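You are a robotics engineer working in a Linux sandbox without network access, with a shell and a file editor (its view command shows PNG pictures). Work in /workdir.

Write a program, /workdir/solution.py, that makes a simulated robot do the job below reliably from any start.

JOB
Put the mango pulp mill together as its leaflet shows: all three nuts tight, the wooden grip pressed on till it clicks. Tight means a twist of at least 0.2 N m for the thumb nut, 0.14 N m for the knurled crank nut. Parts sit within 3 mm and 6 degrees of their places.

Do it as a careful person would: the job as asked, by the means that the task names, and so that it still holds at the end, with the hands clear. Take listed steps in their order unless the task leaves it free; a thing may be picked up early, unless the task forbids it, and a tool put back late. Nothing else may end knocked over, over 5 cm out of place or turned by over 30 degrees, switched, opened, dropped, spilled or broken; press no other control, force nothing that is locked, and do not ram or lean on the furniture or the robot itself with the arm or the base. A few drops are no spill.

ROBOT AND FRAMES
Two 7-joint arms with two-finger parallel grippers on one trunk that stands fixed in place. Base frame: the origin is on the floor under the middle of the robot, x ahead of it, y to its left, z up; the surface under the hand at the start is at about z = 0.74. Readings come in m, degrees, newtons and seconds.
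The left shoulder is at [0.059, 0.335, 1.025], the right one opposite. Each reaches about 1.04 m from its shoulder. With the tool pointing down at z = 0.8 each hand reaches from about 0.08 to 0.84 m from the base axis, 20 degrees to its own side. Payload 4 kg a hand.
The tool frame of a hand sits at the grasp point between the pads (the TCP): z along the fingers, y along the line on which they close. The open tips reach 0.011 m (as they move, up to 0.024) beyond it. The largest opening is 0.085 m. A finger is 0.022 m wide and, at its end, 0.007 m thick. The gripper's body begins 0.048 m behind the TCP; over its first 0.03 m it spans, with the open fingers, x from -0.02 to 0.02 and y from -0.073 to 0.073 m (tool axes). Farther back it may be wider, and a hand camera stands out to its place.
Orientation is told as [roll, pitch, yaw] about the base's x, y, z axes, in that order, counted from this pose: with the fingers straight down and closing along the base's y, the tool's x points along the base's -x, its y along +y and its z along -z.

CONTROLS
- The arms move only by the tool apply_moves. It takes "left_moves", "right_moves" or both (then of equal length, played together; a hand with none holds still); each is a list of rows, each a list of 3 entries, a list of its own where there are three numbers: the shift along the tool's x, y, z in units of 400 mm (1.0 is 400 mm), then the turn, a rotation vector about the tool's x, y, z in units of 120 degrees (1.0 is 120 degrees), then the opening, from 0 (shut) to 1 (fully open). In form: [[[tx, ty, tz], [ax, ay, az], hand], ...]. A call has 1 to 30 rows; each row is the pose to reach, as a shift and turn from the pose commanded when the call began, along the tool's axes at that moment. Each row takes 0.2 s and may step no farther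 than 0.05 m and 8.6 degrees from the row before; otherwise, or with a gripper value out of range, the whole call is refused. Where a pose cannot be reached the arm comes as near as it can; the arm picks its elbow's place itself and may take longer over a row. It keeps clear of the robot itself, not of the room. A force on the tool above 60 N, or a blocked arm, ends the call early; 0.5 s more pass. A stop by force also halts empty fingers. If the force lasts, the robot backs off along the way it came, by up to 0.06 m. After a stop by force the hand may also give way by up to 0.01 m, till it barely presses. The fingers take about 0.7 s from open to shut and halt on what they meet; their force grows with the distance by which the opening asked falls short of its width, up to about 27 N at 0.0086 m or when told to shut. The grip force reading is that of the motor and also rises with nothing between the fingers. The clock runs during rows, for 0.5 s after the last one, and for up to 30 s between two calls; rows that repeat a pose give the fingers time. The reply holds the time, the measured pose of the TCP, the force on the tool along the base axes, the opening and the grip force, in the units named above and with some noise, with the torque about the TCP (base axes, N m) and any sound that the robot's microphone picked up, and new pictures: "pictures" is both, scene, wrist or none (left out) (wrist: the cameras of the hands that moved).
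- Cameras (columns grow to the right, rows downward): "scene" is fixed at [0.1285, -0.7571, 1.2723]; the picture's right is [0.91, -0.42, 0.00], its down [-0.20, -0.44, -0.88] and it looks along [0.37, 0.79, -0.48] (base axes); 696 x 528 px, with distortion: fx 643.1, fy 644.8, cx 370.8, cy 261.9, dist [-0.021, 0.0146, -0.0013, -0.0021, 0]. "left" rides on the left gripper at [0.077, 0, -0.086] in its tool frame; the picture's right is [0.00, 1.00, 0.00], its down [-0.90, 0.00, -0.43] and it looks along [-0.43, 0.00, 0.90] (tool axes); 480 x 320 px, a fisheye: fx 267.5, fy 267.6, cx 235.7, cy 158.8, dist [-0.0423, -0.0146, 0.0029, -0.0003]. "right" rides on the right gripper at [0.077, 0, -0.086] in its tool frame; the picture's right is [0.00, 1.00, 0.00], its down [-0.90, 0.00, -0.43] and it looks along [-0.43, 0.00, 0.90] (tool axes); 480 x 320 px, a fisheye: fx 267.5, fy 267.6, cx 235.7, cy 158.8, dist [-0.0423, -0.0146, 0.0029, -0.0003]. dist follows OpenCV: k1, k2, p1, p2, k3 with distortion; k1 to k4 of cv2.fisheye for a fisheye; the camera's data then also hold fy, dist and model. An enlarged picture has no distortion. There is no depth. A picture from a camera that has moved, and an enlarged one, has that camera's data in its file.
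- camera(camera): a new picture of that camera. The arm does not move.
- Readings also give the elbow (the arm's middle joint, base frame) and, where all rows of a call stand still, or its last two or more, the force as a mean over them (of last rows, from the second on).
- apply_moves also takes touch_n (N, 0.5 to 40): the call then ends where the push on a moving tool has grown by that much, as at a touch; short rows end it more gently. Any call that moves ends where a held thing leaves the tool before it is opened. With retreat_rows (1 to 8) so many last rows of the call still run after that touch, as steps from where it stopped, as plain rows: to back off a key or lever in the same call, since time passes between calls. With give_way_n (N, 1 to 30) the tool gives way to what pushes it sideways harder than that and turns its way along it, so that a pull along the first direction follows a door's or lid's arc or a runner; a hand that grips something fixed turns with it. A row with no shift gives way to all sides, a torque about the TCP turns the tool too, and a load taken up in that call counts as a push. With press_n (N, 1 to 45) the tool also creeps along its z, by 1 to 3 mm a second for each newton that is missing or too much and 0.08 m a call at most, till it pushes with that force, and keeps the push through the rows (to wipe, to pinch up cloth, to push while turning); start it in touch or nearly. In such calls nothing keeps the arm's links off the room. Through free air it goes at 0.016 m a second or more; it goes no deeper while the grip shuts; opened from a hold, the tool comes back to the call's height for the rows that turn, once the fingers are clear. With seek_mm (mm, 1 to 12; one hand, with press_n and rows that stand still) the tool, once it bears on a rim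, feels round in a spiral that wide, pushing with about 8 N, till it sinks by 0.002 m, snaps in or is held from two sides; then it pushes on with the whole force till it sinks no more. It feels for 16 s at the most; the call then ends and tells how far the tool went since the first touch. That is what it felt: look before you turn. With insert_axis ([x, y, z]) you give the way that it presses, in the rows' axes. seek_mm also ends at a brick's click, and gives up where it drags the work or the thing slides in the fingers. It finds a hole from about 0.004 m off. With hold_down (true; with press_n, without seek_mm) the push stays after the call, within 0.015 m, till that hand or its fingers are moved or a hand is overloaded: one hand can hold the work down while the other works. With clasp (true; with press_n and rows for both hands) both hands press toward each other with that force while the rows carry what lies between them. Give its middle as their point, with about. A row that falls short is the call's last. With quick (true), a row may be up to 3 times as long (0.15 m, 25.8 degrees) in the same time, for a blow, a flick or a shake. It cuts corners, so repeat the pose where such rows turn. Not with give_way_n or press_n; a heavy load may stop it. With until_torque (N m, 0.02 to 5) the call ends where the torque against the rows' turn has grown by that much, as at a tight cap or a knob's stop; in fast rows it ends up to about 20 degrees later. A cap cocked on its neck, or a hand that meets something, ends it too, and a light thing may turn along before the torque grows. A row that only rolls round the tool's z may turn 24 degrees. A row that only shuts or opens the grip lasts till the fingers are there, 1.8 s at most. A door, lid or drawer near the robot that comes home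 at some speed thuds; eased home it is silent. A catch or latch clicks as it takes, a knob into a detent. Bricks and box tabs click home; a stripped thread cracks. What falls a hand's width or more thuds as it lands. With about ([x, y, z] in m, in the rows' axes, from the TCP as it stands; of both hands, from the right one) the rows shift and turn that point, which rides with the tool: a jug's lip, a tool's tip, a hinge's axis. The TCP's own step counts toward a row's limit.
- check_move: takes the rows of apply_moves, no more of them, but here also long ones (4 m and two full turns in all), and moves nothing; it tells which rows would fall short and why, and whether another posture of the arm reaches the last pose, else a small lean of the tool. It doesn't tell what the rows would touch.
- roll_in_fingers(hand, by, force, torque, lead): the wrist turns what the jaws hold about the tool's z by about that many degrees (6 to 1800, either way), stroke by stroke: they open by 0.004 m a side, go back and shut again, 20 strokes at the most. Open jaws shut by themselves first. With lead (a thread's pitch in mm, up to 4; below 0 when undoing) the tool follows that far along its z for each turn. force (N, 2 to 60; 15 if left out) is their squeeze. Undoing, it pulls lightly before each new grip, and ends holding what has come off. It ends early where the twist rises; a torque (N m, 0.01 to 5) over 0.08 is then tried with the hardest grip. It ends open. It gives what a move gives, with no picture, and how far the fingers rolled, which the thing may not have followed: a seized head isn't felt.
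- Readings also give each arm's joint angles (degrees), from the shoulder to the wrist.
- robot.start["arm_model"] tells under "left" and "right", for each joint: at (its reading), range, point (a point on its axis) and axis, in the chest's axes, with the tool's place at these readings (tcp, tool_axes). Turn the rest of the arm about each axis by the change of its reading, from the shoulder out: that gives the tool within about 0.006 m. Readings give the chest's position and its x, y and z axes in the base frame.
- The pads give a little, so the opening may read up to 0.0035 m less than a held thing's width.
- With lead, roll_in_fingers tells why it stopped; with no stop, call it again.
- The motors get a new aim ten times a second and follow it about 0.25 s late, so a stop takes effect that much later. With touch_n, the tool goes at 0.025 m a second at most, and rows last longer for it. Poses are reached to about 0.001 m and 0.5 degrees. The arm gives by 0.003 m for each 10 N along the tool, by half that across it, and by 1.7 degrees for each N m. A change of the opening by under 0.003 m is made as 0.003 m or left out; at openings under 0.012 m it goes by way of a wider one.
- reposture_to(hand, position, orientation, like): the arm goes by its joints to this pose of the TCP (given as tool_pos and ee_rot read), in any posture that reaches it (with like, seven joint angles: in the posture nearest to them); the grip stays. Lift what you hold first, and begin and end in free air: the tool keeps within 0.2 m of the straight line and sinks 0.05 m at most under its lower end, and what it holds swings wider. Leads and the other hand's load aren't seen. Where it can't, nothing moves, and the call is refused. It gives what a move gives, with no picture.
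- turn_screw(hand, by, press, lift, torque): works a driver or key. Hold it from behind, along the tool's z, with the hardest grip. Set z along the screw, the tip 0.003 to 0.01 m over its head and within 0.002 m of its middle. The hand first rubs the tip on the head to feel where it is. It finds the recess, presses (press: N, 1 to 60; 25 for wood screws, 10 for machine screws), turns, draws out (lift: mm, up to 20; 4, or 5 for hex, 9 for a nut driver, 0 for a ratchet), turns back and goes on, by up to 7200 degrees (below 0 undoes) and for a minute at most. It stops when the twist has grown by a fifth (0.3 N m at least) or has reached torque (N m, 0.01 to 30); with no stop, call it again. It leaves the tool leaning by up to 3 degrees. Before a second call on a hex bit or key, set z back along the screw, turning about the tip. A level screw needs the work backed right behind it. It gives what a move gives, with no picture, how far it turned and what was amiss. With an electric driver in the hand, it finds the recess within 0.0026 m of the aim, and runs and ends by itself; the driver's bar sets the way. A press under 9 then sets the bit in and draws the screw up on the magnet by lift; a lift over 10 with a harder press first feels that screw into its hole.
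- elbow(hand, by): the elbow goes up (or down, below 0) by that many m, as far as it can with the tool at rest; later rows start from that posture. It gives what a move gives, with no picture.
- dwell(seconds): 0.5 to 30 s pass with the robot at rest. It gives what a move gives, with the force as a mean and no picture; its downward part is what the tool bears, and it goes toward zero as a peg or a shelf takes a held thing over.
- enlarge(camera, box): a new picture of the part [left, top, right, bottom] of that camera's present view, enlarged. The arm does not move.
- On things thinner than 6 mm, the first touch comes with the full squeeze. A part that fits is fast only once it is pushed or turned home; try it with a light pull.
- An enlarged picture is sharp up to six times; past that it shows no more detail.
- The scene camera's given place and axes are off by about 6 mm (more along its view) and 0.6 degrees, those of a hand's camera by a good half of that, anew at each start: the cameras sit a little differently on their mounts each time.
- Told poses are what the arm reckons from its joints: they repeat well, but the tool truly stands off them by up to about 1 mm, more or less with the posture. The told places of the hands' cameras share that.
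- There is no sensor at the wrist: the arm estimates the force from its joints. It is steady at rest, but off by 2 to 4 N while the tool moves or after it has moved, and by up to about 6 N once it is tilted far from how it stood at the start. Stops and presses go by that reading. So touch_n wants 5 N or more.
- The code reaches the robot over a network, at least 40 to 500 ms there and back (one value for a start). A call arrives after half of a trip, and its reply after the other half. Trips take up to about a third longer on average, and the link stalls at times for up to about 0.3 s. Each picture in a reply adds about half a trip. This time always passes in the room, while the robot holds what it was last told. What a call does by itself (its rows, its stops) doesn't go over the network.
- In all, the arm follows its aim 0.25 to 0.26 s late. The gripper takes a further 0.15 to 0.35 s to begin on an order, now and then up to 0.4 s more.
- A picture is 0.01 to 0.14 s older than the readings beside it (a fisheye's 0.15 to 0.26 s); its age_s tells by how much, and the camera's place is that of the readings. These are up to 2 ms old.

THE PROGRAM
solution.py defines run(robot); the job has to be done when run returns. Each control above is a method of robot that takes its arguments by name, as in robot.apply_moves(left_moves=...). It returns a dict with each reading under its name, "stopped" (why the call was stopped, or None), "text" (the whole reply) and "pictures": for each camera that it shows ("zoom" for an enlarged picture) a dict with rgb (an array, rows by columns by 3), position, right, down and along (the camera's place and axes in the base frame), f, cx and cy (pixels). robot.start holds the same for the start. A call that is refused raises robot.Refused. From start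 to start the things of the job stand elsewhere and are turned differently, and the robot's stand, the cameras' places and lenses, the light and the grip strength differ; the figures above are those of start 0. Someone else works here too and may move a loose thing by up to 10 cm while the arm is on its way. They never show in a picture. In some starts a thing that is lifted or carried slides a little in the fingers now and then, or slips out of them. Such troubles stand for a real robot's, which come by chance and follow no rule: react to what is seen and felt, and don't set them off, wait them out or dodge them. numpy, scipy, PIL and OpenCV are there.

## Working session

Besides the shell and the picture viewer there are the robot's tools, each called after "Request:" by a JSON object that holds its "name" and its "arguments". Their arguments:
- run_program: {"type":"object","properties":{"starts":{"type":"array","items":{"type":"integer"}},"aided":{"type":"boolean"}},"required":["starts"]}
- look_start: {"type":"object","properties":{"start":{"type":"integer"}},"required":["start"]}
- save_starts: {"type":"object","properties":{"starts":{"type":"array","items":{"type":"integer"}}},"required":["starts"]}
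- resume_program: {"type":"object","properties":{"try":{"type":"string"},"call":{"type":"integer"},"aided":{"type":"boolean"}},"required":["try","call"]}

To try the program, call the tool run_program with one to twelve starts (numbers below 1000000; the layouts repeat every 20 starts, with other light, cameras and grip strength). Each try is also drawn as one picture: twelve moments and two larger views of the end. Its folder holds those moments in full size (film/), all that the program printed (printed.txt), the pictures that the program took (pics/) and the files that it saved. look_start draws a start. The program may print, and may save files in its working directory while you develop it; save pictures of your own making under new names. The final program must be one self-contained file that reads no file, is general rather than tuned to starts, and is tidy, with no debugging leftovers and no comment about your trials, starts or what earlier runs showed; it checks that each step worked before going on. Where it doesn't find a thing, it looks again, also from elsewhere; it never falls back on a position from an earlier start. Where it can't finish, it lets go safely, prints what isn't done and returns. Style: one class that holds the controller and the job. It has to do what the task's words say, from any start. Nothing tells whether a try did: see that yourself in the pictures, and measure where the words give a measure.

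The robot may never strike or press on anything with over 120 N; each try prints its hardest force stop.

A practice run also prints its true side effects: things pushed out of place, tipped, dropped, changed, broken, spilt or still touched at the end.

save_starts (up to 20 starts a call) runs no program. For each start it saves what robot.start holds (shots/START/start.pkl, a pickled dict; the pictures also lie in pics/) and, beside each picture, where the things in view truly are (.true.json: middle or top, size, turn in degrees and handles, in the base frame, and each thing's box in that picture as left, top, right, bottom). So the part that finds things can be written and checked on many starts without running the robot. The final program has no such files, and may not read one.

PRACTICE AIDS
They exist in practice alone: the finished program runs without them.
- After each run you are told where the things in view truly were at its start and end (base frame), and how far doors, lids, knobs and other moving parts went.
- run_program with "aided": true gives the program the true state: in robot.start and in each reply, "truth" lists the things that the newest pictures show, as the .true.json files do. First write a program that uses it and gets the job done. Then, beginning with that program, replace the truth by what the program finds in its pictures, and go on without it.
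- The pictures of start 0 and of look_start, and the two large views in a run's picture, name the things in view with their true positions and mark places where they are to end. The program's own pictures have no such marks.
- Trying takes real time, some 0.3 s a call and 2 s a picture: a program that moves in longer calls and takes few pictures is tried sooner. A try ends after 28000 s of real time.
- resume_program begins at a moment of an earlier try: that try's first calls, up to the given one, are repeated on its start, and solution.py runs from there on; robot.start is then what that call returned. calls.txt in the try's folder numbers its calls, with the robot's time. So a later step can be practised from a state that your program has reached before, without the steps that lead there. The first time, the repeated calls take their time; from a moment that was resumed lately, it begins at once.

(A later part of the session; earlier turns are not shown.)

```bash
cd /workdir && ls && wc -l src/* dev/*.py && cat dev/mock.py && cat build.sh
```

```text
__pycache__
build.sh
dev
last.sh
mont.py
old
pics
runs
shots
solution.py
src
start0
v
   405 src/a_geom.py
   236 src/b_parts.py
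    33 src/c_eyes.py
   817 src/d_job.py
    37 dev/cal_a.py
    36 dev/cal_b.py
   110 dev/dbg.py
    26 dev/dims.py
    20 dev/e1.py
    27 dev/e2.py
    17 dev/e3.py
    12 dev/e4.py
     1 dev/empty.py
    25 dev/fing.py
    28 dev/fing2.py
    49 dev/fing3.py
    51 dev/fing4.py
    17 dev/fit0.py
    17 dev/held_stats.py
    23 dev/ld.py
    49 dev/lib0.py
     6 dev/m1.py
     7 dev/m2.py
    23 dev/m3.py
    22 dev/meas.py
    57 dev/mock.py
    39 dev/p.py
    13 dev/refit.py
     7 dev/t1.py
    24 dev/t_fall.py
    12 dev/t_fall2.py
    23 dev/t_spot.py
    43 dev/x1.py
    16 dev/x2.py
    12 dev/x3.py
    17 dev/x4.py
    40 dev/x5.py
    13 dev/x6.py
    26 dev/x7.py
     6 dev/y1.py
    65 dev/z1.py
  2507 total
import sys,pickle,json,os
os.makedirs('/tmp/mock',exist_ok=True); os.chdir('/tmp/mock')
exec(open('/workdir/solution.py').read())
S=int(sys.argv[1]); st=pickle.load(open(f'/workdir/shots/{S}/start.pkl','rb'))
T=[t for c in('scene','left','right') for t in json.load(open(f'/workdir/shots/{S}/pics/000_{c}.true.json'))['things']]
NM={'pulp mill stand':STAND,'pulp cup':CUP,'mill hopper':HOPPER,'sieve disc':SIEVE,'mill paddle':PADDLE,'shaft sleeve':SLEEVE,'mill bridge':BRIDGE,'mill crank':CRANK,'thumb nut':THUMB_NUT,'knurled crank nut':CRANK_NUT,'crank grip':GRIP}
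W={}
for t in T:
    if t['name'] in NM: W[(t['name'],tuple(t['centre']))]=[NM[t['name']],Pose.upright((*(np.array(t['centre'][:2])*1e3),NM[t['name']].rest),t['yaw'])]
W=list(W.values())
class R:
    class Refused(Exception): pass
    start=st
    def __init__(s):
        s.P={h:Pose.tool(np.array(st[h+'_tool_pos'])*1e3) for h in SIDE}; s.w={h:85. for h in SIDE}; s.y={h:0. for h in SIDE}; s.t=0; s.roll=0; s.far=0
    def rep(s,**k):
        r=dict(stopped=None,text='',clock=s.t,pictures={})
        for h in SIDE:
            r.update({h+'_tool_pos':list(s.P[h].p/1e3),h+'_ee_rot':list(Rotation.from_matrix(s.P[h].R@FINGERS_DOWN).as_euler('xyz',degrees=True)),h+'_opening':s.w[h]/1e3,h+'_contact_force':[0,0,0],h+'_moment':[0,0,0],h+'_joint angles':[0]*6+[150-SIDE[h]*s.y[h]]})
        r.update(k); return r
    def apply_moves(s,pictures,**k):
        h=LEFT if 'left_moves' in k else RIGHT; rows=k[h+'_moves']; assert 1<=len(rows)<=30,len(rows); P0=s.P[h]; j=_JOB[0]; out={}
        for t,a,w in rows:
            P=P0@Pose(np.array(t)*400,Rotation.from_rotvec(np.array(a)*120,degrees=True).as_matrix()); d=s.P[h].inv()@P
            assert np.linalg.norm(d.p)<=50 and np.degrees(Rotation.from_matrix(d.R).magnitude())<=8.6,(d.p,ps(d))
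            if s.w[h]<12 and len(j.mounted)==0: [x.__setitem__(1,x[1].shifted(P.p-s.P[h].p)) for x in W if x[0] is STAND and not j.held[h]]
            s.y[h]+=wrap(P.yaw-s.P[h].yaw); s.P[h]=P; s.t+=.2
            reach=np.linalg.norm(P([0,0,-310])-[*SHOULDERS[h],1025])
            if reach>725 or reach<270: log('!!! REACH',h,reach,ps(P))
            if abs(150-SIDE[h]*s.y[h])>170: log('!!! J7',h,s.y[h])
        if 'touch_n' in k and j.held[h]: s.P[h]=s.P[h].shifted(9*UP*(s.P[h].p[2]<getattr(j,'gz',0))); out['stopped']='touch' if s.P[h].p[2]<getattr(j,'gz',0)+1 else None
        if k.get('press_n',0)>25: out['heard']='snap'
        s.w[h]=w*85 if w>0 else getattr(j,'wanted',STAND).width; s.t+=1
        return s.rep(**out)
    def enlarge(s,camera,box): s.t+=.5; return dict(pictures={'zoom':dict(rgb=np.random.randint(0,255,(480,480,3),np.uint8),f=300.,cx=240,cy=240)})
    def camera(s,camera): return dict(pictures={camera:st['pictures'][camera]})
    def dwell(s,seconds): return s.rep()
    def roll_in_fingers(s,hand,by,lead,torque):
        s.roll+=900; s.t+=65; d=s.roll>2500; s.roll*=not d; s.P[hand]=Pose.tool(s.P[hand].p,29); s.y[hand]=-331+20
        return s.rep(**{'fingers rolled':900.,'stopped':'the twist rose' if d else None})
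_tk=MillJob.take
def tk(s,part): s.wanted=part; _tk(s,part)
MillJob.take=tk
_lw=MillJob.lower
def lw(s,hand,goal,slack): s.gz=goal.p[2]; return _lw(s,hand,goal,slack)
MillJob.lower=lw
fit_mount=lambda p,m,o:Fit(m,1,1)
_spot=lambda v,part,*a:[p for q,p in W if q is part]
_f0=_fit; _ss=slide_search
def _fit(views,solids,pose,spread,others=(),**k):
    _f0(views,solids,pose,spread,others,reaches=(1,)); return Fit(pose,.9,99)
def slide_search(v,s,p,*a,**k): _ss(v,s,p,1,*a[1:2]); return p
edge_score=lambda v,s,p,o:-abs(wrap(p.yaw-_JOB[0].hy))
_sc=MillJob.see_crank
def sc(s,yaw,droop=0): s.hy=yaw; return _sc(s,yaw,droop)
MillJob.see_crank=sc
run(R())
#!/bin/bash
# usage: build.sh dev/x.py [state.pkl]
cd /workdir
cat src/[a-z]_*.py dev/dbg.py > solution.py
if [ -n "$2" ]; then echo "STATE='$(base64 -w0 $2)'" >> solution.py; else echo "STATE=None" >> solution.py; fi
cat $1 >> solution.py
python3 -m py_compile solution.py
```

```bash
cd /workdir && cat src/a_geom.py src/b_parts.py
```

```text
"""Puts the mango pulp mill together as its leaflet shows.

Lengths are in mm and angles in degrees, except where the robot is spoken to.
Every part is found by fitting the edges of a solid model of it to a hand camera's picture.
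"""
from contextlib import contextmanager
from functools import cached_property

import cv2
import numpy as np
from scipy.optimize import least_squares
from scipy.spatial.transform import Rotation

UP = np.array([0.0, 0.0, 1.0])
FINGERS_DOWN = np.diag([-1.0, 1.0, -1.0])


def wrap(angle, period=360.0):
    return (angle + period / 2) % period - period / 2


def unit(v):
    return v / (np.linalg.norm(v, axis=-1, keepdims=True) + 1e-12)


def polar(radius, angle, z=0.0):
    return np.array([radius * np.cos(np.radians(angle)), radius * np.sin(np.radians(angle)), z])


class Pose:
    """A rigid placement: axes R (columns) and origin p."""

    def __init__(self, p=(0, 0, 0), R=None):
        self.p = np.array(p, float)
        self.R = np.eye(3) if R is None else np.array(R, float)

    @staticmethod
    def upright(p, yaw=0.0):
        return Pose(p, Rotation.from_euler('z', yaw, degrees=True).as_matrix())

    @staticmethod
    def tool(p, yaw=0.0, pitch=0.0, roll=0.0):
        """A tool pose, its angles counted as the robot tells them."""
        return Pose(p, Rotation.from_euler('xyz', [roll, pitch, yaw], degrees=True).as_matrix() @ FINGERS_DOWN)

    def __matmul__(self, other):
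        return Pose(self(other.p), self.R @ other.R)

    def __call__(self, points):
        return np.asarray(points, float) @ self.R.T + self.p

    def inv(self):
        return Pose(-self.p @ self.R, self.R.T)

    def shifted(self, by):
        return Pose(self.p + by, self.R)

    def nudged(self, q, pivot=(0, 0, 0)):
        """Shifted by q[:3] along, and turned by q[3:] about, its own axes through pivot."""
        turn = Rotation.from_rotvec(q[3:6], degrees=True).as_matrix()
        return self @ Pose(np.add(q[:3], pivot) - turn @ pivot, turn)

    def spun(self, angle, centre):
        """Turned about the vertical through centre."""
        return Pose.upright(centre, angle) @ self.shifted(-np.asarray(centre, float))

    @property
    def yaw(self):
        """The heading of the y axis less a quarter turn, which serves for tools and parts alike."""
        return np.degrees(np.arctan2(-self.R[0, 1], self.R[1, 1]))

    @property
    def tilt(self):
        return np.degrees(np.arccos(np.clip(self.R[2, 2], -1, 1)))


def in_polygon(u, v, polygon):
    inside = np.zeros(u.shape, bool)
    for (u0, v0), (u1, v1) in zip(polygon, np.roll(polygon, -1, 0)):
        if v0 != v1:
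            inside ^= ((v0 > v) != (v1 > v)) & (u < u0 + (v - v0) * (u1 - u0) / (v1 - v0))
    return inside


def line_samples(a, b, outward, spacing=1.5, most=20):
    """Rows of point, tangent and outward direction along a straight edge."""
    a, b = np.asarray(a, float), np.asarray(b, float)
    n = int(np.clip(round(np.linalg.norm(b - a) / spacing), 1, most))
    points = a + ((np.arange(n) + 0.5) / n)[:, None] * (b - a)
    return np.hstack([points, np.tile(np.r_[unit(b - a), unit(np.asarray(outward, float))], (n, 1))])


class Lathe:
    """A solid of revolution about a vertical axis; its (radius, z) profile runs anticlockwise."""

    def __init__(self, profile, at=(0, 0)):
        self.profile = np.array(profile, float)
        self.at = np.array([*at, 0.0])
        reach, heights = self.profile[:, 0].max(), self.profile[:, 1]
        self.low = self.at + [-reach, -reach, heights.min()]
        self.high = self.at + [reach, reach, heights.max()]

    def holds(self, points):
        points = points - self.at
        return in_polygon(np.hypot(points[:, 0], points[:, 1]), points[:, 2], self.profile)

    @cached_property
    def skin(self):
        """Points spread over the surface."""
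        rings = np.vstack([np.linspace(a, b, int(np.linalg.norm(b - a) / 9) + 2)
                           for a, b in zip(self.profile, self.profile[1:])])
        return self.at + [polar(r, angle, z) for r, z in np.unique(rings, axis=0)
                          for angle in np.linspace(0, 360, 4 * int(r / 4 + 2), endpoint=False)]

    def edges(self, eye):
        """Samples of the outlines and sharp creases that face the eye."""
        eye = eye - self.at
        step = np.roll(self.profile, -1, 0) - self.profile
        normals = unit(np.c_[step[:, 1], -step[:, 0]])
        rows = []
        for i, (r, z) in enumerate(self.profile):
            if r > 0:
                angle = np.linspace(0, 2 * np.pi, int(np.clip(r * 4, 20, 72)), endpoint=False)
                radial = np.c_[np.cos(angle), np.sin(angle), 0 * angle]
                points = r * radial + z * UP
                faces = [normals[k, 0] * radial + normals[k, 1] * UP for k in (i - 1, i)]
                front = [((eye - points) * face).sum(1) > 0 for face in faces]
                convex = step[i - 1, 0] * step[i, 1] > step[i - 1, 1] * step[i, 0]
                sharp = normals[i - 1] @ normals[i] < 0.75
                keep = (convex & (front[0] != front[1])) | (sharp & front[0] & front[1])
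                rows.append(np.c_[points, np.cross(UP, radial), unit(faces[0] + faces[1])][keep])
            (dr, dz), (nr, nz) = step[i], normals[i]
            if dz > 0.5:
                cosine = (r + dr * (eye[2] - z) / dz) / (np.hypot(*eye[:2]) + 1e-9)
                for side in (-1, 1) if abs(cosine) < 1 else ():
                    radial = polar(1, np.degrees(np.arctan2(eye[1], eye[0]) + side * np.arccos(cosine)))
                    rows.append(line_samples(r * radial + z * UP, (r + dr) * radial + (z + dz) * UP,
                                             nr * radial + nz * UP))
        rows = np.vstack(rows)
        rows[:, :3] += self.at
        return rows


class Prism:
    """A flat solid between two heights; its outline runs anticlockwise and its holes clockwise."""

    def __init__(self, outline, bottom, top, holes=()):
        self.loops = [np.array(loop, float) for loop in (outline, *holes)]
        self.low = np.r_[self.loops[0].min(0), bottom]
        self.high = np.r_[self.loops[0].max(0), top]

    def holds(self, points):
        return np.logical_xor.reduce([in_polygon(points[:, 0], points[:, 1], loop) for loop in self.loops])

    @cached_property
    def skin(self):
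        loop = self.loops[0]
        rim = np.vstack([np.linspace(a, b, int(np.linalg.norm(b - a) / 7) + 1, endpoint=False)
                         for a, b in zip(loop, np.roll(loop, -1, 0))])
        return np.vstack([np.c_[rim, np.full(len(rim), z)] for z in (self.low[2], self.high[2])])

    def edges(self, eye):
        rows = []
        bottom, top = self.low[2], self.high[2]
        for loop in self.loops:
            ahead = np.roll(loop, -1, 0)
            normals = unit(np.c_[(ahead - loop)[:, 1], (loop - ahead)[:, 0], np.zeros(len(loop))])
            front = ((eye[:2] - loop) * normals[:, :2]).sum(1) > 0
            for i, (a, b) in enumerate(zip(loop, ahead)):
                for z, way in ((top, 1), (bottom, -1)):
                    if front[i] or (eye[2] - z) * way > 0:
                        rows.append(line_samples([*a, z], [*b, z], normals[i] + way * UP, most=30))
                if front[i] != front[i - 1] and loop is self.loops[0]:
                    rows.append(line_samples([*a, bottom], [*a, top], normals[i] + normals[i - 1]))
        return np.vstack(rows)


def box(x0, x1, y0, y1, z0, z1, yaw=0.0):
    outline = Pose.upright((0, 0, 0), yaw)([(x0, y0, 0), (x1, y0, 0), (x1, y1, 0), (x0, y1, 0)])
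    return Prism(outline[:, :2], z0, z1)


def hole(x, radius, sides=20, phase=0.0):
    return [polar(radius, phase - 360 * k / sides)[:2] + (x, 0) for k in range(sides)]


def corners(solids):
    return np.vstack([np.stack(np.meshgrid(*zip(solid.low, solid.high)), -1).reshape(-1, 3) for solid in solids])


def skin_of(bodies):
    """Points spread over bodies, a list of (solids, pose)."""
    return np.vstack([pose(solid.skin) for solids, pose in bodies for solid in solids])


def is_hidden(points, eye, bodies):
    """Which points are hidden from the eye by bodies."""
    steps = np.r_[np.arange(0.8, 20, 1.2), np.arange(20, 190, 2.5)]
    ahead = points[:, None] + steps[:, None] * unit(eye - points)[:, None]
    clear = steps < np.linalg.norm(eye - points, axis=1)[:, None] - 25
    hidden = np.zeros(len(points), bool)
    for solids, pose in bodies:
        local = pose.inv()(ahead)
        for solid in solids:
            rows, columns = np.nonzero(clear & (local > solid.low).all(2) & (local < solid.high).all(2))
            hidden[rows[solid.holds(local[rows, columns])]] = True
    return hidden


def visible_edges(solids, pose, eye, others=()):
    """Edge samples of solids at pose, in their own frame, that neither they nor others hide."""
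    rows = np.vstack([solid.edges(pose.inv()(eye)) for solid in solids])
    return rows[~is_hidden(pose(rows[:, :3] + 0.35 * rows[:, 6:]), eye, [(solids, pose), *others])]


def tip_reach(opening):
    """How far the fingertips stand beyond the TCP at this opening."""
    return -30.4 + 0.97 * np.sqrt(57.15 ** 2 - (opening / 2 - 5) ** 2)


def gripper_solids(opening):
    tip, half = tip_reach(opening), opening / 2
    solids = [box(-16, 16, -38, 38, -120, -49)]
    for side in (-1, 1):
        for x, y0, y1, z0, z1 in ((12, -0.6, 9, tip - 38, tip + 0.8), (9, 6, 15, tip - 38, tip - 6),
                                  (15, 1, 24, tip - 50, tip - 36), (21, 2, 40, -120, tip - 50)):
            solids.append(box(-x, x, *sorted((side * (half + y0), side * (half + y1))), z0, z1))
    return solids


CAMERA_AND_WRIST = [box(-58, 98, -25, 25, -300, -64), box(-45, 45, -45, 45, -300, -85)]


def clearance(tool, opening, points):
    """The least gap between the hand, with its camera and wrist, and some points."""
    local = tool.inv()(points)
    local = local[(np.abs(local[:, :2]) < 115).all(1)]
    return min(np.linalg.norm(local - np.clip(local, solid.low, solid.high), axis=1).min(initial=99)
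               for solid in gripper_solids(opening) + CAMERA_AND_WRIST)


def lowest_tip(tool, opening):
    return tool([(x, y, tip_reach(opening)) for x in (-11, 11) for y in (-opening / 2 - 7, opening / 2 + 7)])[:, 2].min()


def gripper_outline(opening):
    """Edge samples of the open pads and the palm as the hand's own camera sees them, in the tool frame."""
    tip, rows = tip_reach(opening), []
    for s in (-1, 1):
        y = s * opening / 2
        for a, b, outward, spacing in (((-11, y, tip - 33), (-11, y, tip - 6), (-1, 0, 0), 1.7),
                                       ((-6, y, tip), (6, y, tip), UP, 1.5),
                                       ((9.86, y + s * 1.3, tip - 2), (9.86, y + s * 5.2, tip - 2), UP, 0.5),
                                       ((14.29, s * 8.3, -50.44), (14.29, s * 13.5, -50.44), UP, 0.5),
                                       ((14.29, s * 1.3, -52.08), (14.29, s * 6.2, -50.74), UP, 0.5),
                                       ((14.29, s * 14.43, -51), (14.29, s * 14.43, -52.3), (0, s, 0), 0.2)):
            rows.append(line_samples(a, b, outward, spacing))
    return np.vstack(rows)


class View:
    """An undistorted picture, the pose of the camera that took it, and the gripper that shows in it."""

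    def __init__(self, picture, camera, tool, opening):
        self.rgb = picture['rgb'].astype(np.float32)
        self.f, self.centre = picture['f'], np.array([picture['cx'], picture['cy']])
        self.camera, self.tool = camera, tool
        self.gripper = (gripper_solids(opening), tool)
        self.smooth = {}

    def project(self, points):
        v = (points - self.camera.p) @ self.camera.R
        return v[..., :2] / np.maximum(v[..., 2:], 1) * self.f + self.centre

    def on_plane(self, pixels, z):
        rays = np.concatenate([(pixels - self.centre) / self.f, np.ones_like(pixels[..., :1])], -1) @ self.camera.R.T
        return self.camera.p + rays * (z - self.camera.p[2]) / np.minimum(rays[..., 2:], -0.05)

    def along_sight(self, point, rise):
        """The shift that raises a point by rise and leaves it at its pixel."""
        sight = point - self.camera.p
        return sight * rise / sight[2]

    def shows(self, pixels, margin=3):
        return (pixels > margin).all(-1) & (pixels < np.array(self.rgb.shape[1::-1]) - 1 - margin).all(-1)

    def scale(self, point):
        """Pixels for each mm at this point."""
        return self.f / max(20.0, (point - self.camera.p) @ self.camera.R[:, 2])

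    def colours(self, pixels, blur=0.8):
        if blur not in self.smooth:
            self.smooth[blur] = cv2.GaussianBlur(self.rgb, (0, 0), blur)
        flat = pixels.reshape(-1, 2).astype(np.float32)
        padded = np.resize(flat, (len(flat) // 1024 + 1, 1024, 2)) if len(flat) else np.zeros((1, 1, 2), np.float32)
        found = cv2.remap(self.smooth[blur], padded, None, cv2.INTER_LINEAR, borderMode=cv2.BORDER_REPLICATE)
        return found.reshape(-1, 3)[:len(flat)].reshape(*pixels.shape[:-1], 3)

    def lay(self, rows, pose):
        """Pixels of edge samples, and the edges' outward normals there."""
        pixels = self.project(pose(rows[:, :3]))
        along = unit(self.project(pose(rows[:, :3] + 0.1 * rows[:, 3:6])) - pixels)
        normals = np.c_[-along[:, 1], along[:, 0]]
        outward = self.project(pose(rows[:, :3] + 0.1 * rows[:, 6:])) - pixels
        return pixels, normals * np.where((outward * normals).sum(1) < 0, -1, 1)[:, None]

    def contrast(self, pixels, normals, gap):
        """How clearly an edge runs across normals at these pixels, from 0 to 1."""
        blur = round(max(0.8, gap * 0.6), 1)
        across = np.c_[-normals[..., 1], normals[..., 0]]
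        a, b, c, d = (self.colours(pixels + gap * way, blur) for way in (normals, -normals, across, -across))
        step = np.abs(a - b).mean(-1) - 0.7 * np.abs(c - d).mean(-1)
        return np.tanh(np.maximum(step, 0) / (0.1 * (a + b).mean(-1) + 3)) * self.shows(pixels)

    def nearest_edges(self, pixels, normals, reach):
        """Offsets along normals of the likeliest edge within reach of each pixel, and its weight."""
        offsets = np.arange(-np.ceil(reach) - 1, np.ceil(reach) + 1.1, 0.5)
        along = np.c_[-normals[:, 1], normals[:, 0]]
        line = pixels[:, None] + offsets[:, None] * normals[:, None]
        profile = np.mean([self.colours(line + k * along[:, None]) for k in (-1.5, 0, 1.5)], 0)
        slope = np.linalg.norm(profile[:, 2:] - profile[:, :-2], axis=2)
        slope /= 0.02 * profile.mean((1, 2))[:, None] + 1.2
        before, here, after = slope[:, :-2], slope[:, 1:-1], slope[:, 2:]
        offsets = offsets[2:-2]
        merit = (here >= before) * (here > after) * (here > 1) * here ** 0.7 * np.exp(-(offsets / reach) ** 2)
        rows, best = np.arange(len(pixels)), merit.argmax(1)
        a, b, c = before[rows, best], here[rows, best], after[rows, best]
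        found = offsets[best] + 0.25 * (a - c) / np.minimum(a - 2 * b + c, -1e-6)
< truncated lines 329-375 >
...  stiffness = 4 / np.array(spread, float)[free] ** 2
    offset = prior.inv() @ pose
    q = np.r_[offset(pivot) - pivot, Rotation.from_matrix(offset.R).as_rotvec(degrees=True)]

    def misses(values):
        at = prior.nudged(values, pivot)
        return np.concatenate([((view.project(at(points)) - found) * normals).sum(1) / tolerance
                               for view, points, found, normals, tolerance in matches])

    for reach in reaches:
        matches, weights = [], np.zeros(0)
        for view in views:
            rows = visible_edges(solids, pose, view.camera.p, [view.gripper, *others])
            rows = rows[view.shows(view.project(pose(rows[:, :3])))]
            if len(rows):
                pixels, normals = view.lay(rows, pose)
                width = max(2.0, reach * view.scale(pose(rows[:, :3].mean(0))))
                offsets, weight = view.nearest_edges(pixels, normals, width)
                matches.append((view, rows[:, :3], pixels + offsets[:, None] * normals, normals, 0.35 * width))
                weights = np.r_[weights, weight]
        if not matches:
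            return Fit(pose, 0.0, 0)
        miss = misses(q)
        slopes = np.array([(misses(q + 0.01 * way) - miss) / 0.01 for way in np.eye(6)])[free]
        for _ in range(8):
            pulls = slopes * weights / (1 + miss ** 2)
            step = -np.linalg.solve(pulls @ slopes.T + np.diag(stiffness), pulls @ miss + stiffness * q[free])
            q[free] += step
            miss = miss + step @ slopes
        pose = prior.nudged(q, pivot)
    return Fit(pose, np.mean((np.abs(miss) < 1.8) & (weights > 0.25)), len(miss))


# The parts, each with its foot at z = 0, and the heights at which they sit in the stand.
TABLE, TRAY = 740.0, 744.0
POST_X, POST_TOP, STUD_TOP = 80.0, 165.0, 184.0
CUP_SEAT, HOPPER_SEAT, SIEVE_SEAT, PADDLE_SEAT = 14.0, 79.1, 109.6, 113.9
BRIDGE_TOP, CRANK_SEAT, CRANK_TOP = 173.0, 180.0, 189.0
HUB_TOP, SHOULDER, SHAFT_TOP = 26.5, 66.0, 86.0
PIN_X, PIN_LENGTH, COUNTERBORE = 50.0, 21.0, 5.0
PIN_FOOT = (PIN_X, 0.0, CRANK_TOP - CRANK_SEAT)
TOPPLED = 38.0  # a part that leans more than this is stood up before it is used
LEFT, RIGHT = 'left', 'right'
SIDE = {LEFT: 1, RIGHT: -1}


def stud(bottom, top, at=(0, 0)):
    return Lathe([(0, bottom), (2.8, bottom), (2.8, top - 1.2), (1.9, top), (0, top)], at)


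def mirrored(half):
    return half + [(x, -y) for x, y in half[::-1]]


def green(r, g, b):
    return np.clip((g / (r + 4) - 1.15) * 5, 0, 1) * np.clip((g / (b + 1) - 0.85) * 8, 0, 1)


def red(r, g, b):
    return np.clip((r / (g + 4) - 1.5) * 3, 0, 1) * np.clip((b / (g + 1) - 0.6) * 6, 0, 1)


def brass(r, g, b):
    return np.clip((g / (b + 4) - 1.7) * 2, 0, 1) * np.clip((g / (r + 1) - 0.62) * 10, 0, 1)


def brown(r, g, b):
    return np.clip((r / (g + 2) - 1.1) * 6, 0, 1) * np.clip((r / (b + 2) - 1.1) * 4, 0, 1)


def black(r, g, b):
    return np.clip((105 - np.maximum(r, g)) / 25, 0, 1) * np.clip((1.4 - np.maximum(r, g) / (np.minimum(r, b) + 3)) * 6, 0, 1)


def grey(r, g, b):
    return np.clip((1.45 - np.maximum(r, g) / (np.minimum(r, b) + 3)) * 4, 0, 1) * np.clip((g - 25) / 25, 0, 1)


def bored(radius, depth, profile):
    """A round part with a chamfered blind bore in its foot."""
    return [Lathe([(0, depth), (radius, depth), (radius, 1), (radius + 1, 0), *profile])]


class Part:
    """What a part looks like and how it is held.

    face is the height of the outline by which it is first spotted, colour rates a pixel as its own,
    and period is the turn after which it looks the same (0 for a round part). The hand's fingertips
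    meet it at pinch, where it is width wide and its wall leans by lean. After a fall it may lie
    at one of the tilts in lies, and is then pinched at the height waist.
    """

    def __init__(self, name, solids, face, colour, hand, pinch, width, period=0, lean=0.0, rest=TRAY, lies=(), waist=0.0):
        self.name, self.solids, self.face, self.colour, self.period = name, solids, face, colour, period
        self.hand, self.pinch, self.width, self.lean, self.rest = hand, np.array(pinch, float), width, lean, rest
        self.lies, self.waist, self.middle = lies, waist, face / 2 * UP
        self.height = max(solid.high[2] for solid in solids)
        self.radius = np.abs(corners(solids)[:, :2]).max()

    def lowest(self, pose):
        return skin_of([(self.solids, pose)])[:, 2].min()

    def laid(self, pose, place):
        """The part turned as at pose, with its middle over place and its lowest point at place's height."""
        return pose.shifted(place - np.r_[pose(self.middle)[:2], self.lowest(pose)])

    def bearing(self, pose):
        """The heading that the tool has to keep to, one way round or the other, or None if any will do."""
        if TOPPLED < pose.tilt < 160:
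            return np.degrees(np.arctan2(pose.R[1, 2], pose.R[0, 2]))
        return pose.yaw if self.period >= 180 and self.hand else None

    def grasp(self, pose, yaw, pitch=0.0):
        """The tool's pose that pinches the part at pose, near this yaw and leaning by pitch."""
        if self.bearing(pose) is not None:
            yaw += wrap(self.bearing(pose) - yaw, 180)
        if pose.tilt > TOPPLED:
            tips = Pose.tool(pose(self.waist * UP), yaw, pitch).nudged([0, self.pinch[1], 4, 0, 0, 0])
        else:
            facing = pose.nudged([0, 0, 0, 0, 0, wrap(yaw - pose.yaw)])
            tips = Pose((pose if self.period == 360 else facing)(self.pinch), facing.R) @ Pose.tool((0, 0, 0), 0, pitch, self.lean)
        tool = tips.nudged([0, 0, -tip_reach(self.width), 0, 0, 0])
        return tool.shifted(max(0, self.lowest(pose) + 0.8 - lowest_tip(tool, self.width)) * UP)


STAND = Part('stand', [
    box(-99.3, 99.3, -59.3, 59.3, 6, 13.7), Lathe([(28.3, 14), (30.3, 14), (30.3, 19), (28.3, 19)]),
    Lathe([(47.3, 99), (56, 99), (56, 107), (47.3, 107)]),
    *(Lathe([(0, 22), (7.4, 22), (7.4, POST_TOP), (0, POST_TOP)], (x, 0)) for x in (-POST_X, POST_X)),
    *(stud(POST_TOP, STUD_TOP, (x, 0)) for x in (-POST_X, POST_X))],
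    13.7, green, None, (0, 51.6, 94), 8.7, period=180, rest=TABLE)
CUP = Part('cup', [Lathe([(0, 0), (25.9, 0), (29, 58), (25.9, 58), (23, 3), (0, 3)])],
           58, grey, LEFT, (0, 0, 48), 57.6, lies=(10, 87, 180), waist=40)
HOPPER = Part('hopper', [Lathe([(14, 0), (17, 0), (46, 19), (46, 27), (52, 27), (49.4, 39), (55, 70), (51.8, 70),
                                (44.9, 32), (44.9, 30.5), (39, 30.5), (39, 20)])],
              70, grey, LEFT, (0, 50.2, 52), 4.4, lean=-10, lies=(14, 31, 86), waist=60)
SIEVE = Part('sieve', [Lathe([(0, 0), (43.9, 0), (43.9, 3), (10, 3), (10, 17), (5.8, 17), (4, 14.5), (4, 3), (0, 3)])],
             3, grey, LEFT, (0, 0, 5.5), 19.8, lies=(8,))
PADDLE = Part('paddle', [
    Lathe([(0, 0), (1.5, 0), (3.6, 3), (3.6, 17), (12.9, 17), (12.9, HUB_TOP), (6, HUB_TOP), (6, SHOULDER - 0.7),
           (5.3, SHOULDER), (0, SHOULDER)]),
    Prism(hole(0, 4.65, 6, 30)[::-1], SHOULDER, 73.8), stud(73.8, SHAFT_TOP),
    *(box(12.3, 39.8, -1.9, 1.9, 0, 24.5, 120 * k) for k in range(3))],
    24.5, red, LEFT, (0, 0, 36), 12, period=120, lies=(-10, 10, -107), waist=48)
SLEEVE = Part('sleeve', [Lathe([(6.6, 0), (11, 0), (11, 23), (7.8, 23), (6.6, 21)])],
              23, black, RIGHT, (0, 0, 8), 22, lies=(90,), waist=13)
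BRIDGE = Part('bridge', [Prism(mirrored([(-95, -14), (95, -14)]), 0, 8,
                               [hole(-POST_X, 3.7), hole(0, 6.9), hole(POST_X, 3.7)])],
              8, green, RIGHT, (0, 0, 0.8), 28, period=180, rest=TRAY + 24, lies=(0, 10))
THUMB_NUT = Part('thumb nut', bored(3.2, 12, [(13.15, 0), (13.15, 11.4), (12.9, 14.4), (7, 17.5), (0, 18)]),
                 14.4, brass, RIGHT, (0, 0, 3), 26.6, lies=(90, 180), waist=8)
CRANK = Part('crank', [
    Prism(mirrored([(-11, -5), (-10.3, -8), (-8.2, -10.2), (-5, -11), (11, -11), (53.5, -8.3), (57, -7), (59.3, -4.3),
                    (60, -1.5)]), 0, 9, [hole(0, 5.04, 6, 30)]),
    Lathe([(0, 9), (4, 9), (4, 29), (3, 30), (0, 30)], (PIN_X, 0))],
    9, grey, RIGHT, (2, 0, 1.5), 23, period=360, lies=(-9, 9))
CRANK_NUT = Part('crank nut', bored(3.2, 12, [(10.6, 0), (10.6, 10.5), (10.3, 13.5), (6, 16.5), (0, 17)]),
                 13.7, black, RIGHT, (0, 0, 3), 21.8, lies=(90, 180), waist=8)
GRIP = Part('grip', bored(4.3, 21, [(9.1, 0), (13.45, 22.5), (13.2, 29.4), (7, 33.5), (0, 34)]),
            29.4, brown, RIGHT, (0, 0, 14), 26.8, lies=(79, 180), waist=24)
PARTS = [CUP, HOPPER, SIEVE, PADDLE, SLEEVE, BRIDGE, THUMB_NUT, THUMB_NUT, CRANK, CRANK_NUT, GRIP]
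LOOK_ALIKE = [SLEEVE, CRANK_NUT, GRIP]
STUD_END = [stud(-10, 0)]


def match_outline(part, field, tint, cell):
    """How well the standing part matches at each cell of a top view, and at which yaw."""
    edges = np.vstack([solid.edges(1e5 * UP) for solid in part.solids])
    edges = edges[(np.abs(edges[:, 2] - part.face) < 2.5) & (np.abs(edges[:, 5]) < 0.1)]
    half = int(np.linalg.norm(edges[:, :2], axis=1).max() / cell) + 2
    ticks = np.arange(-half, half + 1) * cell
    patch = np.stack([*np.meshgrid(ticks, ticks), np.full((len(ticks),) * 2, part.face - 1.0)], -1).reshape(-1, 3)
    best, best_yaw = np.zeros_like(tint), np.zeros_like(tint)
    for yaw in np.arange(0, part.period or 1, np.degrees(2 / half)):
        turn = Pose.upright((0, 0, 0), yaw)
        column, row = np.round(turn(edges[:, :3])[:, :2] / cell).astype(int).T + half
        double = 2 * (np.arctan2(edges[:, 4], edges[:, 3]) + np.radians(yaw + 90))
        score = 0
        for k, wave in enumerate((np.cos, np.sin)):
            kernel = np.zeros((len(ticks),) * 2, np.float32)
            np.add.at(kernel, (row, column), wave(double) / len(edges))
            score = score + cv2.filter2D(field[..., k], -1, kernel, borderType=cv2.BORDER_CONSTANT)
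        local = turn.inv()(patch)
        body = np.any([s.holds(local) & (s.low[2] < part.face - 1 < s.high[2]) for s in part.solids], 0)
        kernel = (body / body.sum()).reshape(len(ticks), -1).astype(np.float32)
        score = score * cv2.filter2D(tint, -1, kernel, borderType=cv2.BORDER_CONSTANT)
        best_yaw[score > best] = yaw
        best = np.maximum(best, score)
    return best, best_yaw


def match_blot(part, field, tint, cell):
    """How clearly a blot of the part's colour, with edges all round it, shows at each cell of a top view."""
    size = min(part.radius, 40) / cell
    edges = cv2.GaussianBlur(np.linalg.norm(field, axis=2), (0, 0), 0.7 * size)
    straight = np.linalg.norm(cv2.GaussianBlur(field, (0, 0), 0.7 * size), axis=2)
    colour = cv2.GaussianBlur(tint, (0, 0), 0.4 * size) - 0.8 * cv2.GaussianBlur(tint, (0, 0), 1.5 * size)
    return 20 * colour * (edges - straight), np.zeros_like(tint)


def spot(view, part, taken=(), match=match_outline):
    """The likeliest places of part on the table in a wide view, best first; taken lists bodies to pass over."""
    cell, height = max(1.5, part.radius / 30), part.rest + part.face
    rows, columns = view.rgb.shape[:2]
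    frame = view.on_plane(np.array([(0, 0), (0, rows), (columns, 0), (columns, rows)]), height)
    xs, ys = (np.arange(max(frame[:, k].min(), low), min(frame[:, k].max(), high), cell)
              for k, (low, high) in enumerate(((150, 900), (-650, 650))))
    pixels = view.project(np.stack([*np.meshgrid(xs, ys), np.full((len(ys), len(xs)), height)], -1))
    image = view.colours(pixels, max(0.5, round(0.4 * cell * view.scale(view.on_plane(view.centre, TABLE)), 1)))
    usable = view.shows(pixels)
    for solids, pose in taken:
        outline = (view.on_plane(view.project(pose(corners(solids))), height)[:, :2] - (xs[0], ys[0])) / cell
        usable &= cv2.fillConvexPoly(np.zeros(usable.shape, np.uint8), cv2.convexHull(outline.astype(np.int32)), 1) == 0
    gx, gy = (cv2.Sobel(image, cv2.CV_32F, *order, scale=1 / 8) for order in ((1, 0), (0, 1)))
    field = np.stack([(gx * gx - gy * gy).sum(2), (2 * gx * gy).sum(2)], -1)
    strength = (np.linalg.norm(field, axis=2) + 1e-6) ** 0.5
    field *= (usable * np.tanh(strength / (0.04 * image.mean(2) + 2)) / strength ** 2)[..., None].astype(np.float32)
    score, yaws = match(part, field, (part.colour(*np.moveaxis(image, 2, 0)) * usable).astype(np.float32), cell)
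    places, least = [], max(0.1, 0.4 * score.max())
    while len(places) < 4 and score.max() > least:
        row, column = np.unravel_index(score.argmax(), score.shape)
        places.append(Pose.upright((xs[column], ys[row], part.rest), yaws[row, column]))
        cv2.circle(score, (int(column), int(row)), int(max(18, 0.8 * part.radius) / cell), 0, -1)
    return places


def fit_standing(view, part, pose, span, others):
    near = slide_search(view, part.solids, pose, span, others, turns=np.arange(-6, 7, 2) if part.period else [0])
    return fit_edges([view], part.solids, near, [3, 3, 2, 0, 0, 3 * bool(part.period)], others)


def fit_fallen(view, part, pose, span, others):
    """The best fit of the part within span of pose, among the ways in which it can stand or lie."""
    place = np.r_[pose(part.middle)[:2], part.lowest(pose)]
    step = np.clip(np.degrees(5 / max(part.radius, part.height / 2)), 3, 15)
    standing = fit_standing(view, part, part.laid(Pose.upright((0, 0, 0), pose.yaw), place), span, others)
    fits = []
    for tilt in part.lies:
        laid = part.laid(Pose().nudged([0, 0, 0, 0, tilt, 0]), place)
        for turns in np.array_split(np.arange(0, 360, step), 2) if tilt != 180 else [[0]]:
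            near = slide_search(view, part.solids, laid, span, others, turns=turns, centre=place)
            fits.append(fit_edges([view], part.solids, near, [2, 2, 2, 6, 6, 6 * bool(part.period)], others,
                                  pivot=part.middle, reaches=(4, 2.5, 1.6, 1.0, 0.6, 0.4)))
        if tilt == 180 and fits[-1].support > 0.6 and shows_bore(view, fits[-1].pose):
            return fits[-1]
    best = max(fits, key=lambda fit: fit.support)
    return best if best.support > standing.support + 0.06 else standing


def shows_bore(view, pose):
    """Whether the middle of the part's foot is darker than the ring about it."""
    middle, ring = (view.colours(view.project(pose([polar(radius, angle) for angle in range(0, 360, 30)]))).mean()
                    for radius in (1.2, 5.6))
    return middle < 0.72 * ring


def lettering(view, stand, bodies):
    """How much more white shows on the plate by the stand's -y edge than by its +y edge."""
    strip = np.stack(np.meshgrid(np.arange(-35, 36), np.arange(45, 53), [14.0]), -1).reshape(-1, 3)
    white = []
    for side in (-1, 1):
        points = stand(strip * [1, side, 1])
        pixels = view.project(points)
        seen = view.shows(pixels) & ~is_hidden(points, view.camera.p, [view.gripper, *bodies])
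        r, g, _ = view.colours(pixels[seen]).T
        white.append(np.mean(r > 0.8 * g) - 0.12 if len(r) > 60 else 0.0)
    return white[0] - white[1]
```

```bash
cd /workdir && sed -n 322,380p src/a_geom.py; cat src/c_eyes.py
```

```text
        slope /= 0.02 * profile.mean((1, 2))[:, None] + 1.2
        before, here, after = slope[:, :-2], slope[:, 1:-1], slope[:, 2:]
        offsets = offsets[2:-2]
        merit = (here >= before) * (here > after) * (here > 1) * here ** 0.7 * np.exp(-(offsets / reach) ** 2)
        rows, best = np.arange(len(pixels)), merit.argmax(1)
        a, b, c = before[rows, best], here[rows, best], after[rows, best]
        found = offsets[best] + 0.25 * (a - c) / np.minimum(a - 2 * b + c, -1e-6)
        weight = (merit[rows, best] > 0) * np.minimum(1, b / 4) * self.shows(pixels)
        return np.clip(found, -reach - 1, reach + 1), weight


class Fit:
    """A fitted pose; support is the share of the model's visible edges that the picture bears out."""

    def __init__(self, pose, support, count):
        self.pose, self.support, self.count = pose, support, count


def edge_score(view, solids, pose, others=()):
    """How clearly the edges of solids at pose show in the view, within about a mm."""
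    rows = visible_edges(solids, pose, view.camera.p, [view.gripper, *others])
    return view.contrast(*view.lay(rows, pose), max(1.2, view.scale(pose.p))).sum() / (len(rows) + 1)


def slide_search(view, solids, pose, span, others=(), ways=np.eye(3)[:2], turns=(0.0,), centre=None):
    """The pose whose edges match best: within span along ways, and spun about centre by one of turns."""
    scale = view.scale(pose.p)
    step = max(span / 14, 1.2 / scale)
    ticks = np.arange(-np.floor(span / step), np.floor(span / step) + 1) * step
    shifts = np.stack(np.meshgrid(*[ticks] * len(ways)), -1).reshape(-1, len(ways)) @ ways
    best = (-1.0, pose)
    for turn in turns:
        turned = pose.spun(turn, pose.p if centre is None else centre)
        rows = visible_edges(solids, turned, view.camera.p, [view.gripper, *others])
        rows = rows[view.shows(view.project(turned(rows[:, :3])))]
        if len(rows) < 8:
            continue
        rows = rows[::len(rows) // 160 + 1]
        normals = np.tile(view.lay(rows, turned)[1], (len(shifts), 1))
        pixels = view.project(turned(rows[:, :3]) + shifts[:, None]).reshape(-1, 2)
        score = view.contrast(pixels, normals, max(1.2, 0.6 * step * scale)).reshape(len(shifts), -1).mean(1)
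        if score.max() > best[0]:
            best = (score.max(), turned.shifted(shifts[score.argmax()]))
    return best[1]


def fit_edges(views, solids, pose, spread, others=(), pivot=(0, 0, 0), reaches=(1.6, 1.0, 0.6, 0.4), prior=None):
    """Fits solids to the edges in views, starting from pose.

    spread tells how far each of the three shifts and three turns may differ from prior; 0 fixes it.
    """
    prior = prior or pose
    free = np.array(spread) > 0
    stiffness = 4 / np.array(spread, float)[free] ** 2
    offset = prior.inv() @ pose
    q = np.r_[offset(pivot) - pivot, Rotation.from_matrix(offset.R).as_rotvec(degrees=True)]

    def misses(values):
        at = prior.nudged(values, pivot)


def camera_pose(picture):
    """The camera's pose as a picture tells it."""
    u, _, v = np.linalg.svd(np.array([picture['right'], picture['down'], picture['along']]).T)
    return Pose(np.array(picture['position']) * 1000, u @ v)


def fit_mount(picture, mount, opening):
    """Where a hand camera truly sits on its tool, from a picture of the open gripper; mount is the told place."""
    view = View(picture, mount, Pose(), opening)
    rows = gripper_outline(opening)
    pixels, normals = view.lay(rows, Pose())
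    shifts = np.stack(np.meshgrid(*[np.arange(-8, 8.1, 0.8)] * 3), -1).reshape(-1, 3)
    trial = view.project(rows[::2, :3] - shifts[:, None])
    outside, inside = (view.colours(trial + way * normals[::2], 1.5).mean(-1) + 3 for way in (4, -4))
    q = np.r_[shifts[np.tanh(2 * np.log(outside / inside)).mean(1).argmax()] @ mount.R, np.zeros(4)]

    def misses(values):
        view.camera = mount.nudged(values)
        return ((view.project(rows[:, :3]) - found) * normals).sum(1) + values[6]

    for reach in (8, 5, 3, 2.5):
        view.camera = mount.nudged(q)
        pixels, normals = view.lay(rows, Pose())
        offsets = np.arange(-reach - 0.5, reach + 0.6, 0.25)
        profile = view.colours(pixels[:, None] + offsets[:, None] * normals[:, None]).mean(-1)
        rise = np.maximum(profile[:, 4:] - profile[:, :-4], 0) + 1e-3
        peak = np.maximum(rise - 0.6 * rise.max(1, keepdims=True), 0)
        found = pixels + (peak @ offsets[2:-2] / peak.sum(1))[:, None] * normals
        weight = np.minimum(1, rise.max(1) / 8)
        q = least_squares(lambda v: np.r_[misses(v) * weight / 0.3, v / [3, 3, 3, 0.35, 0.35, 0.35, 0.15]], q, loss='soft_l1').x
    return Fit(mount.nudged(q), np.mean((np.abs(misses(q)) < 0.8) & (weight > 0.4)), len(rows))
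```

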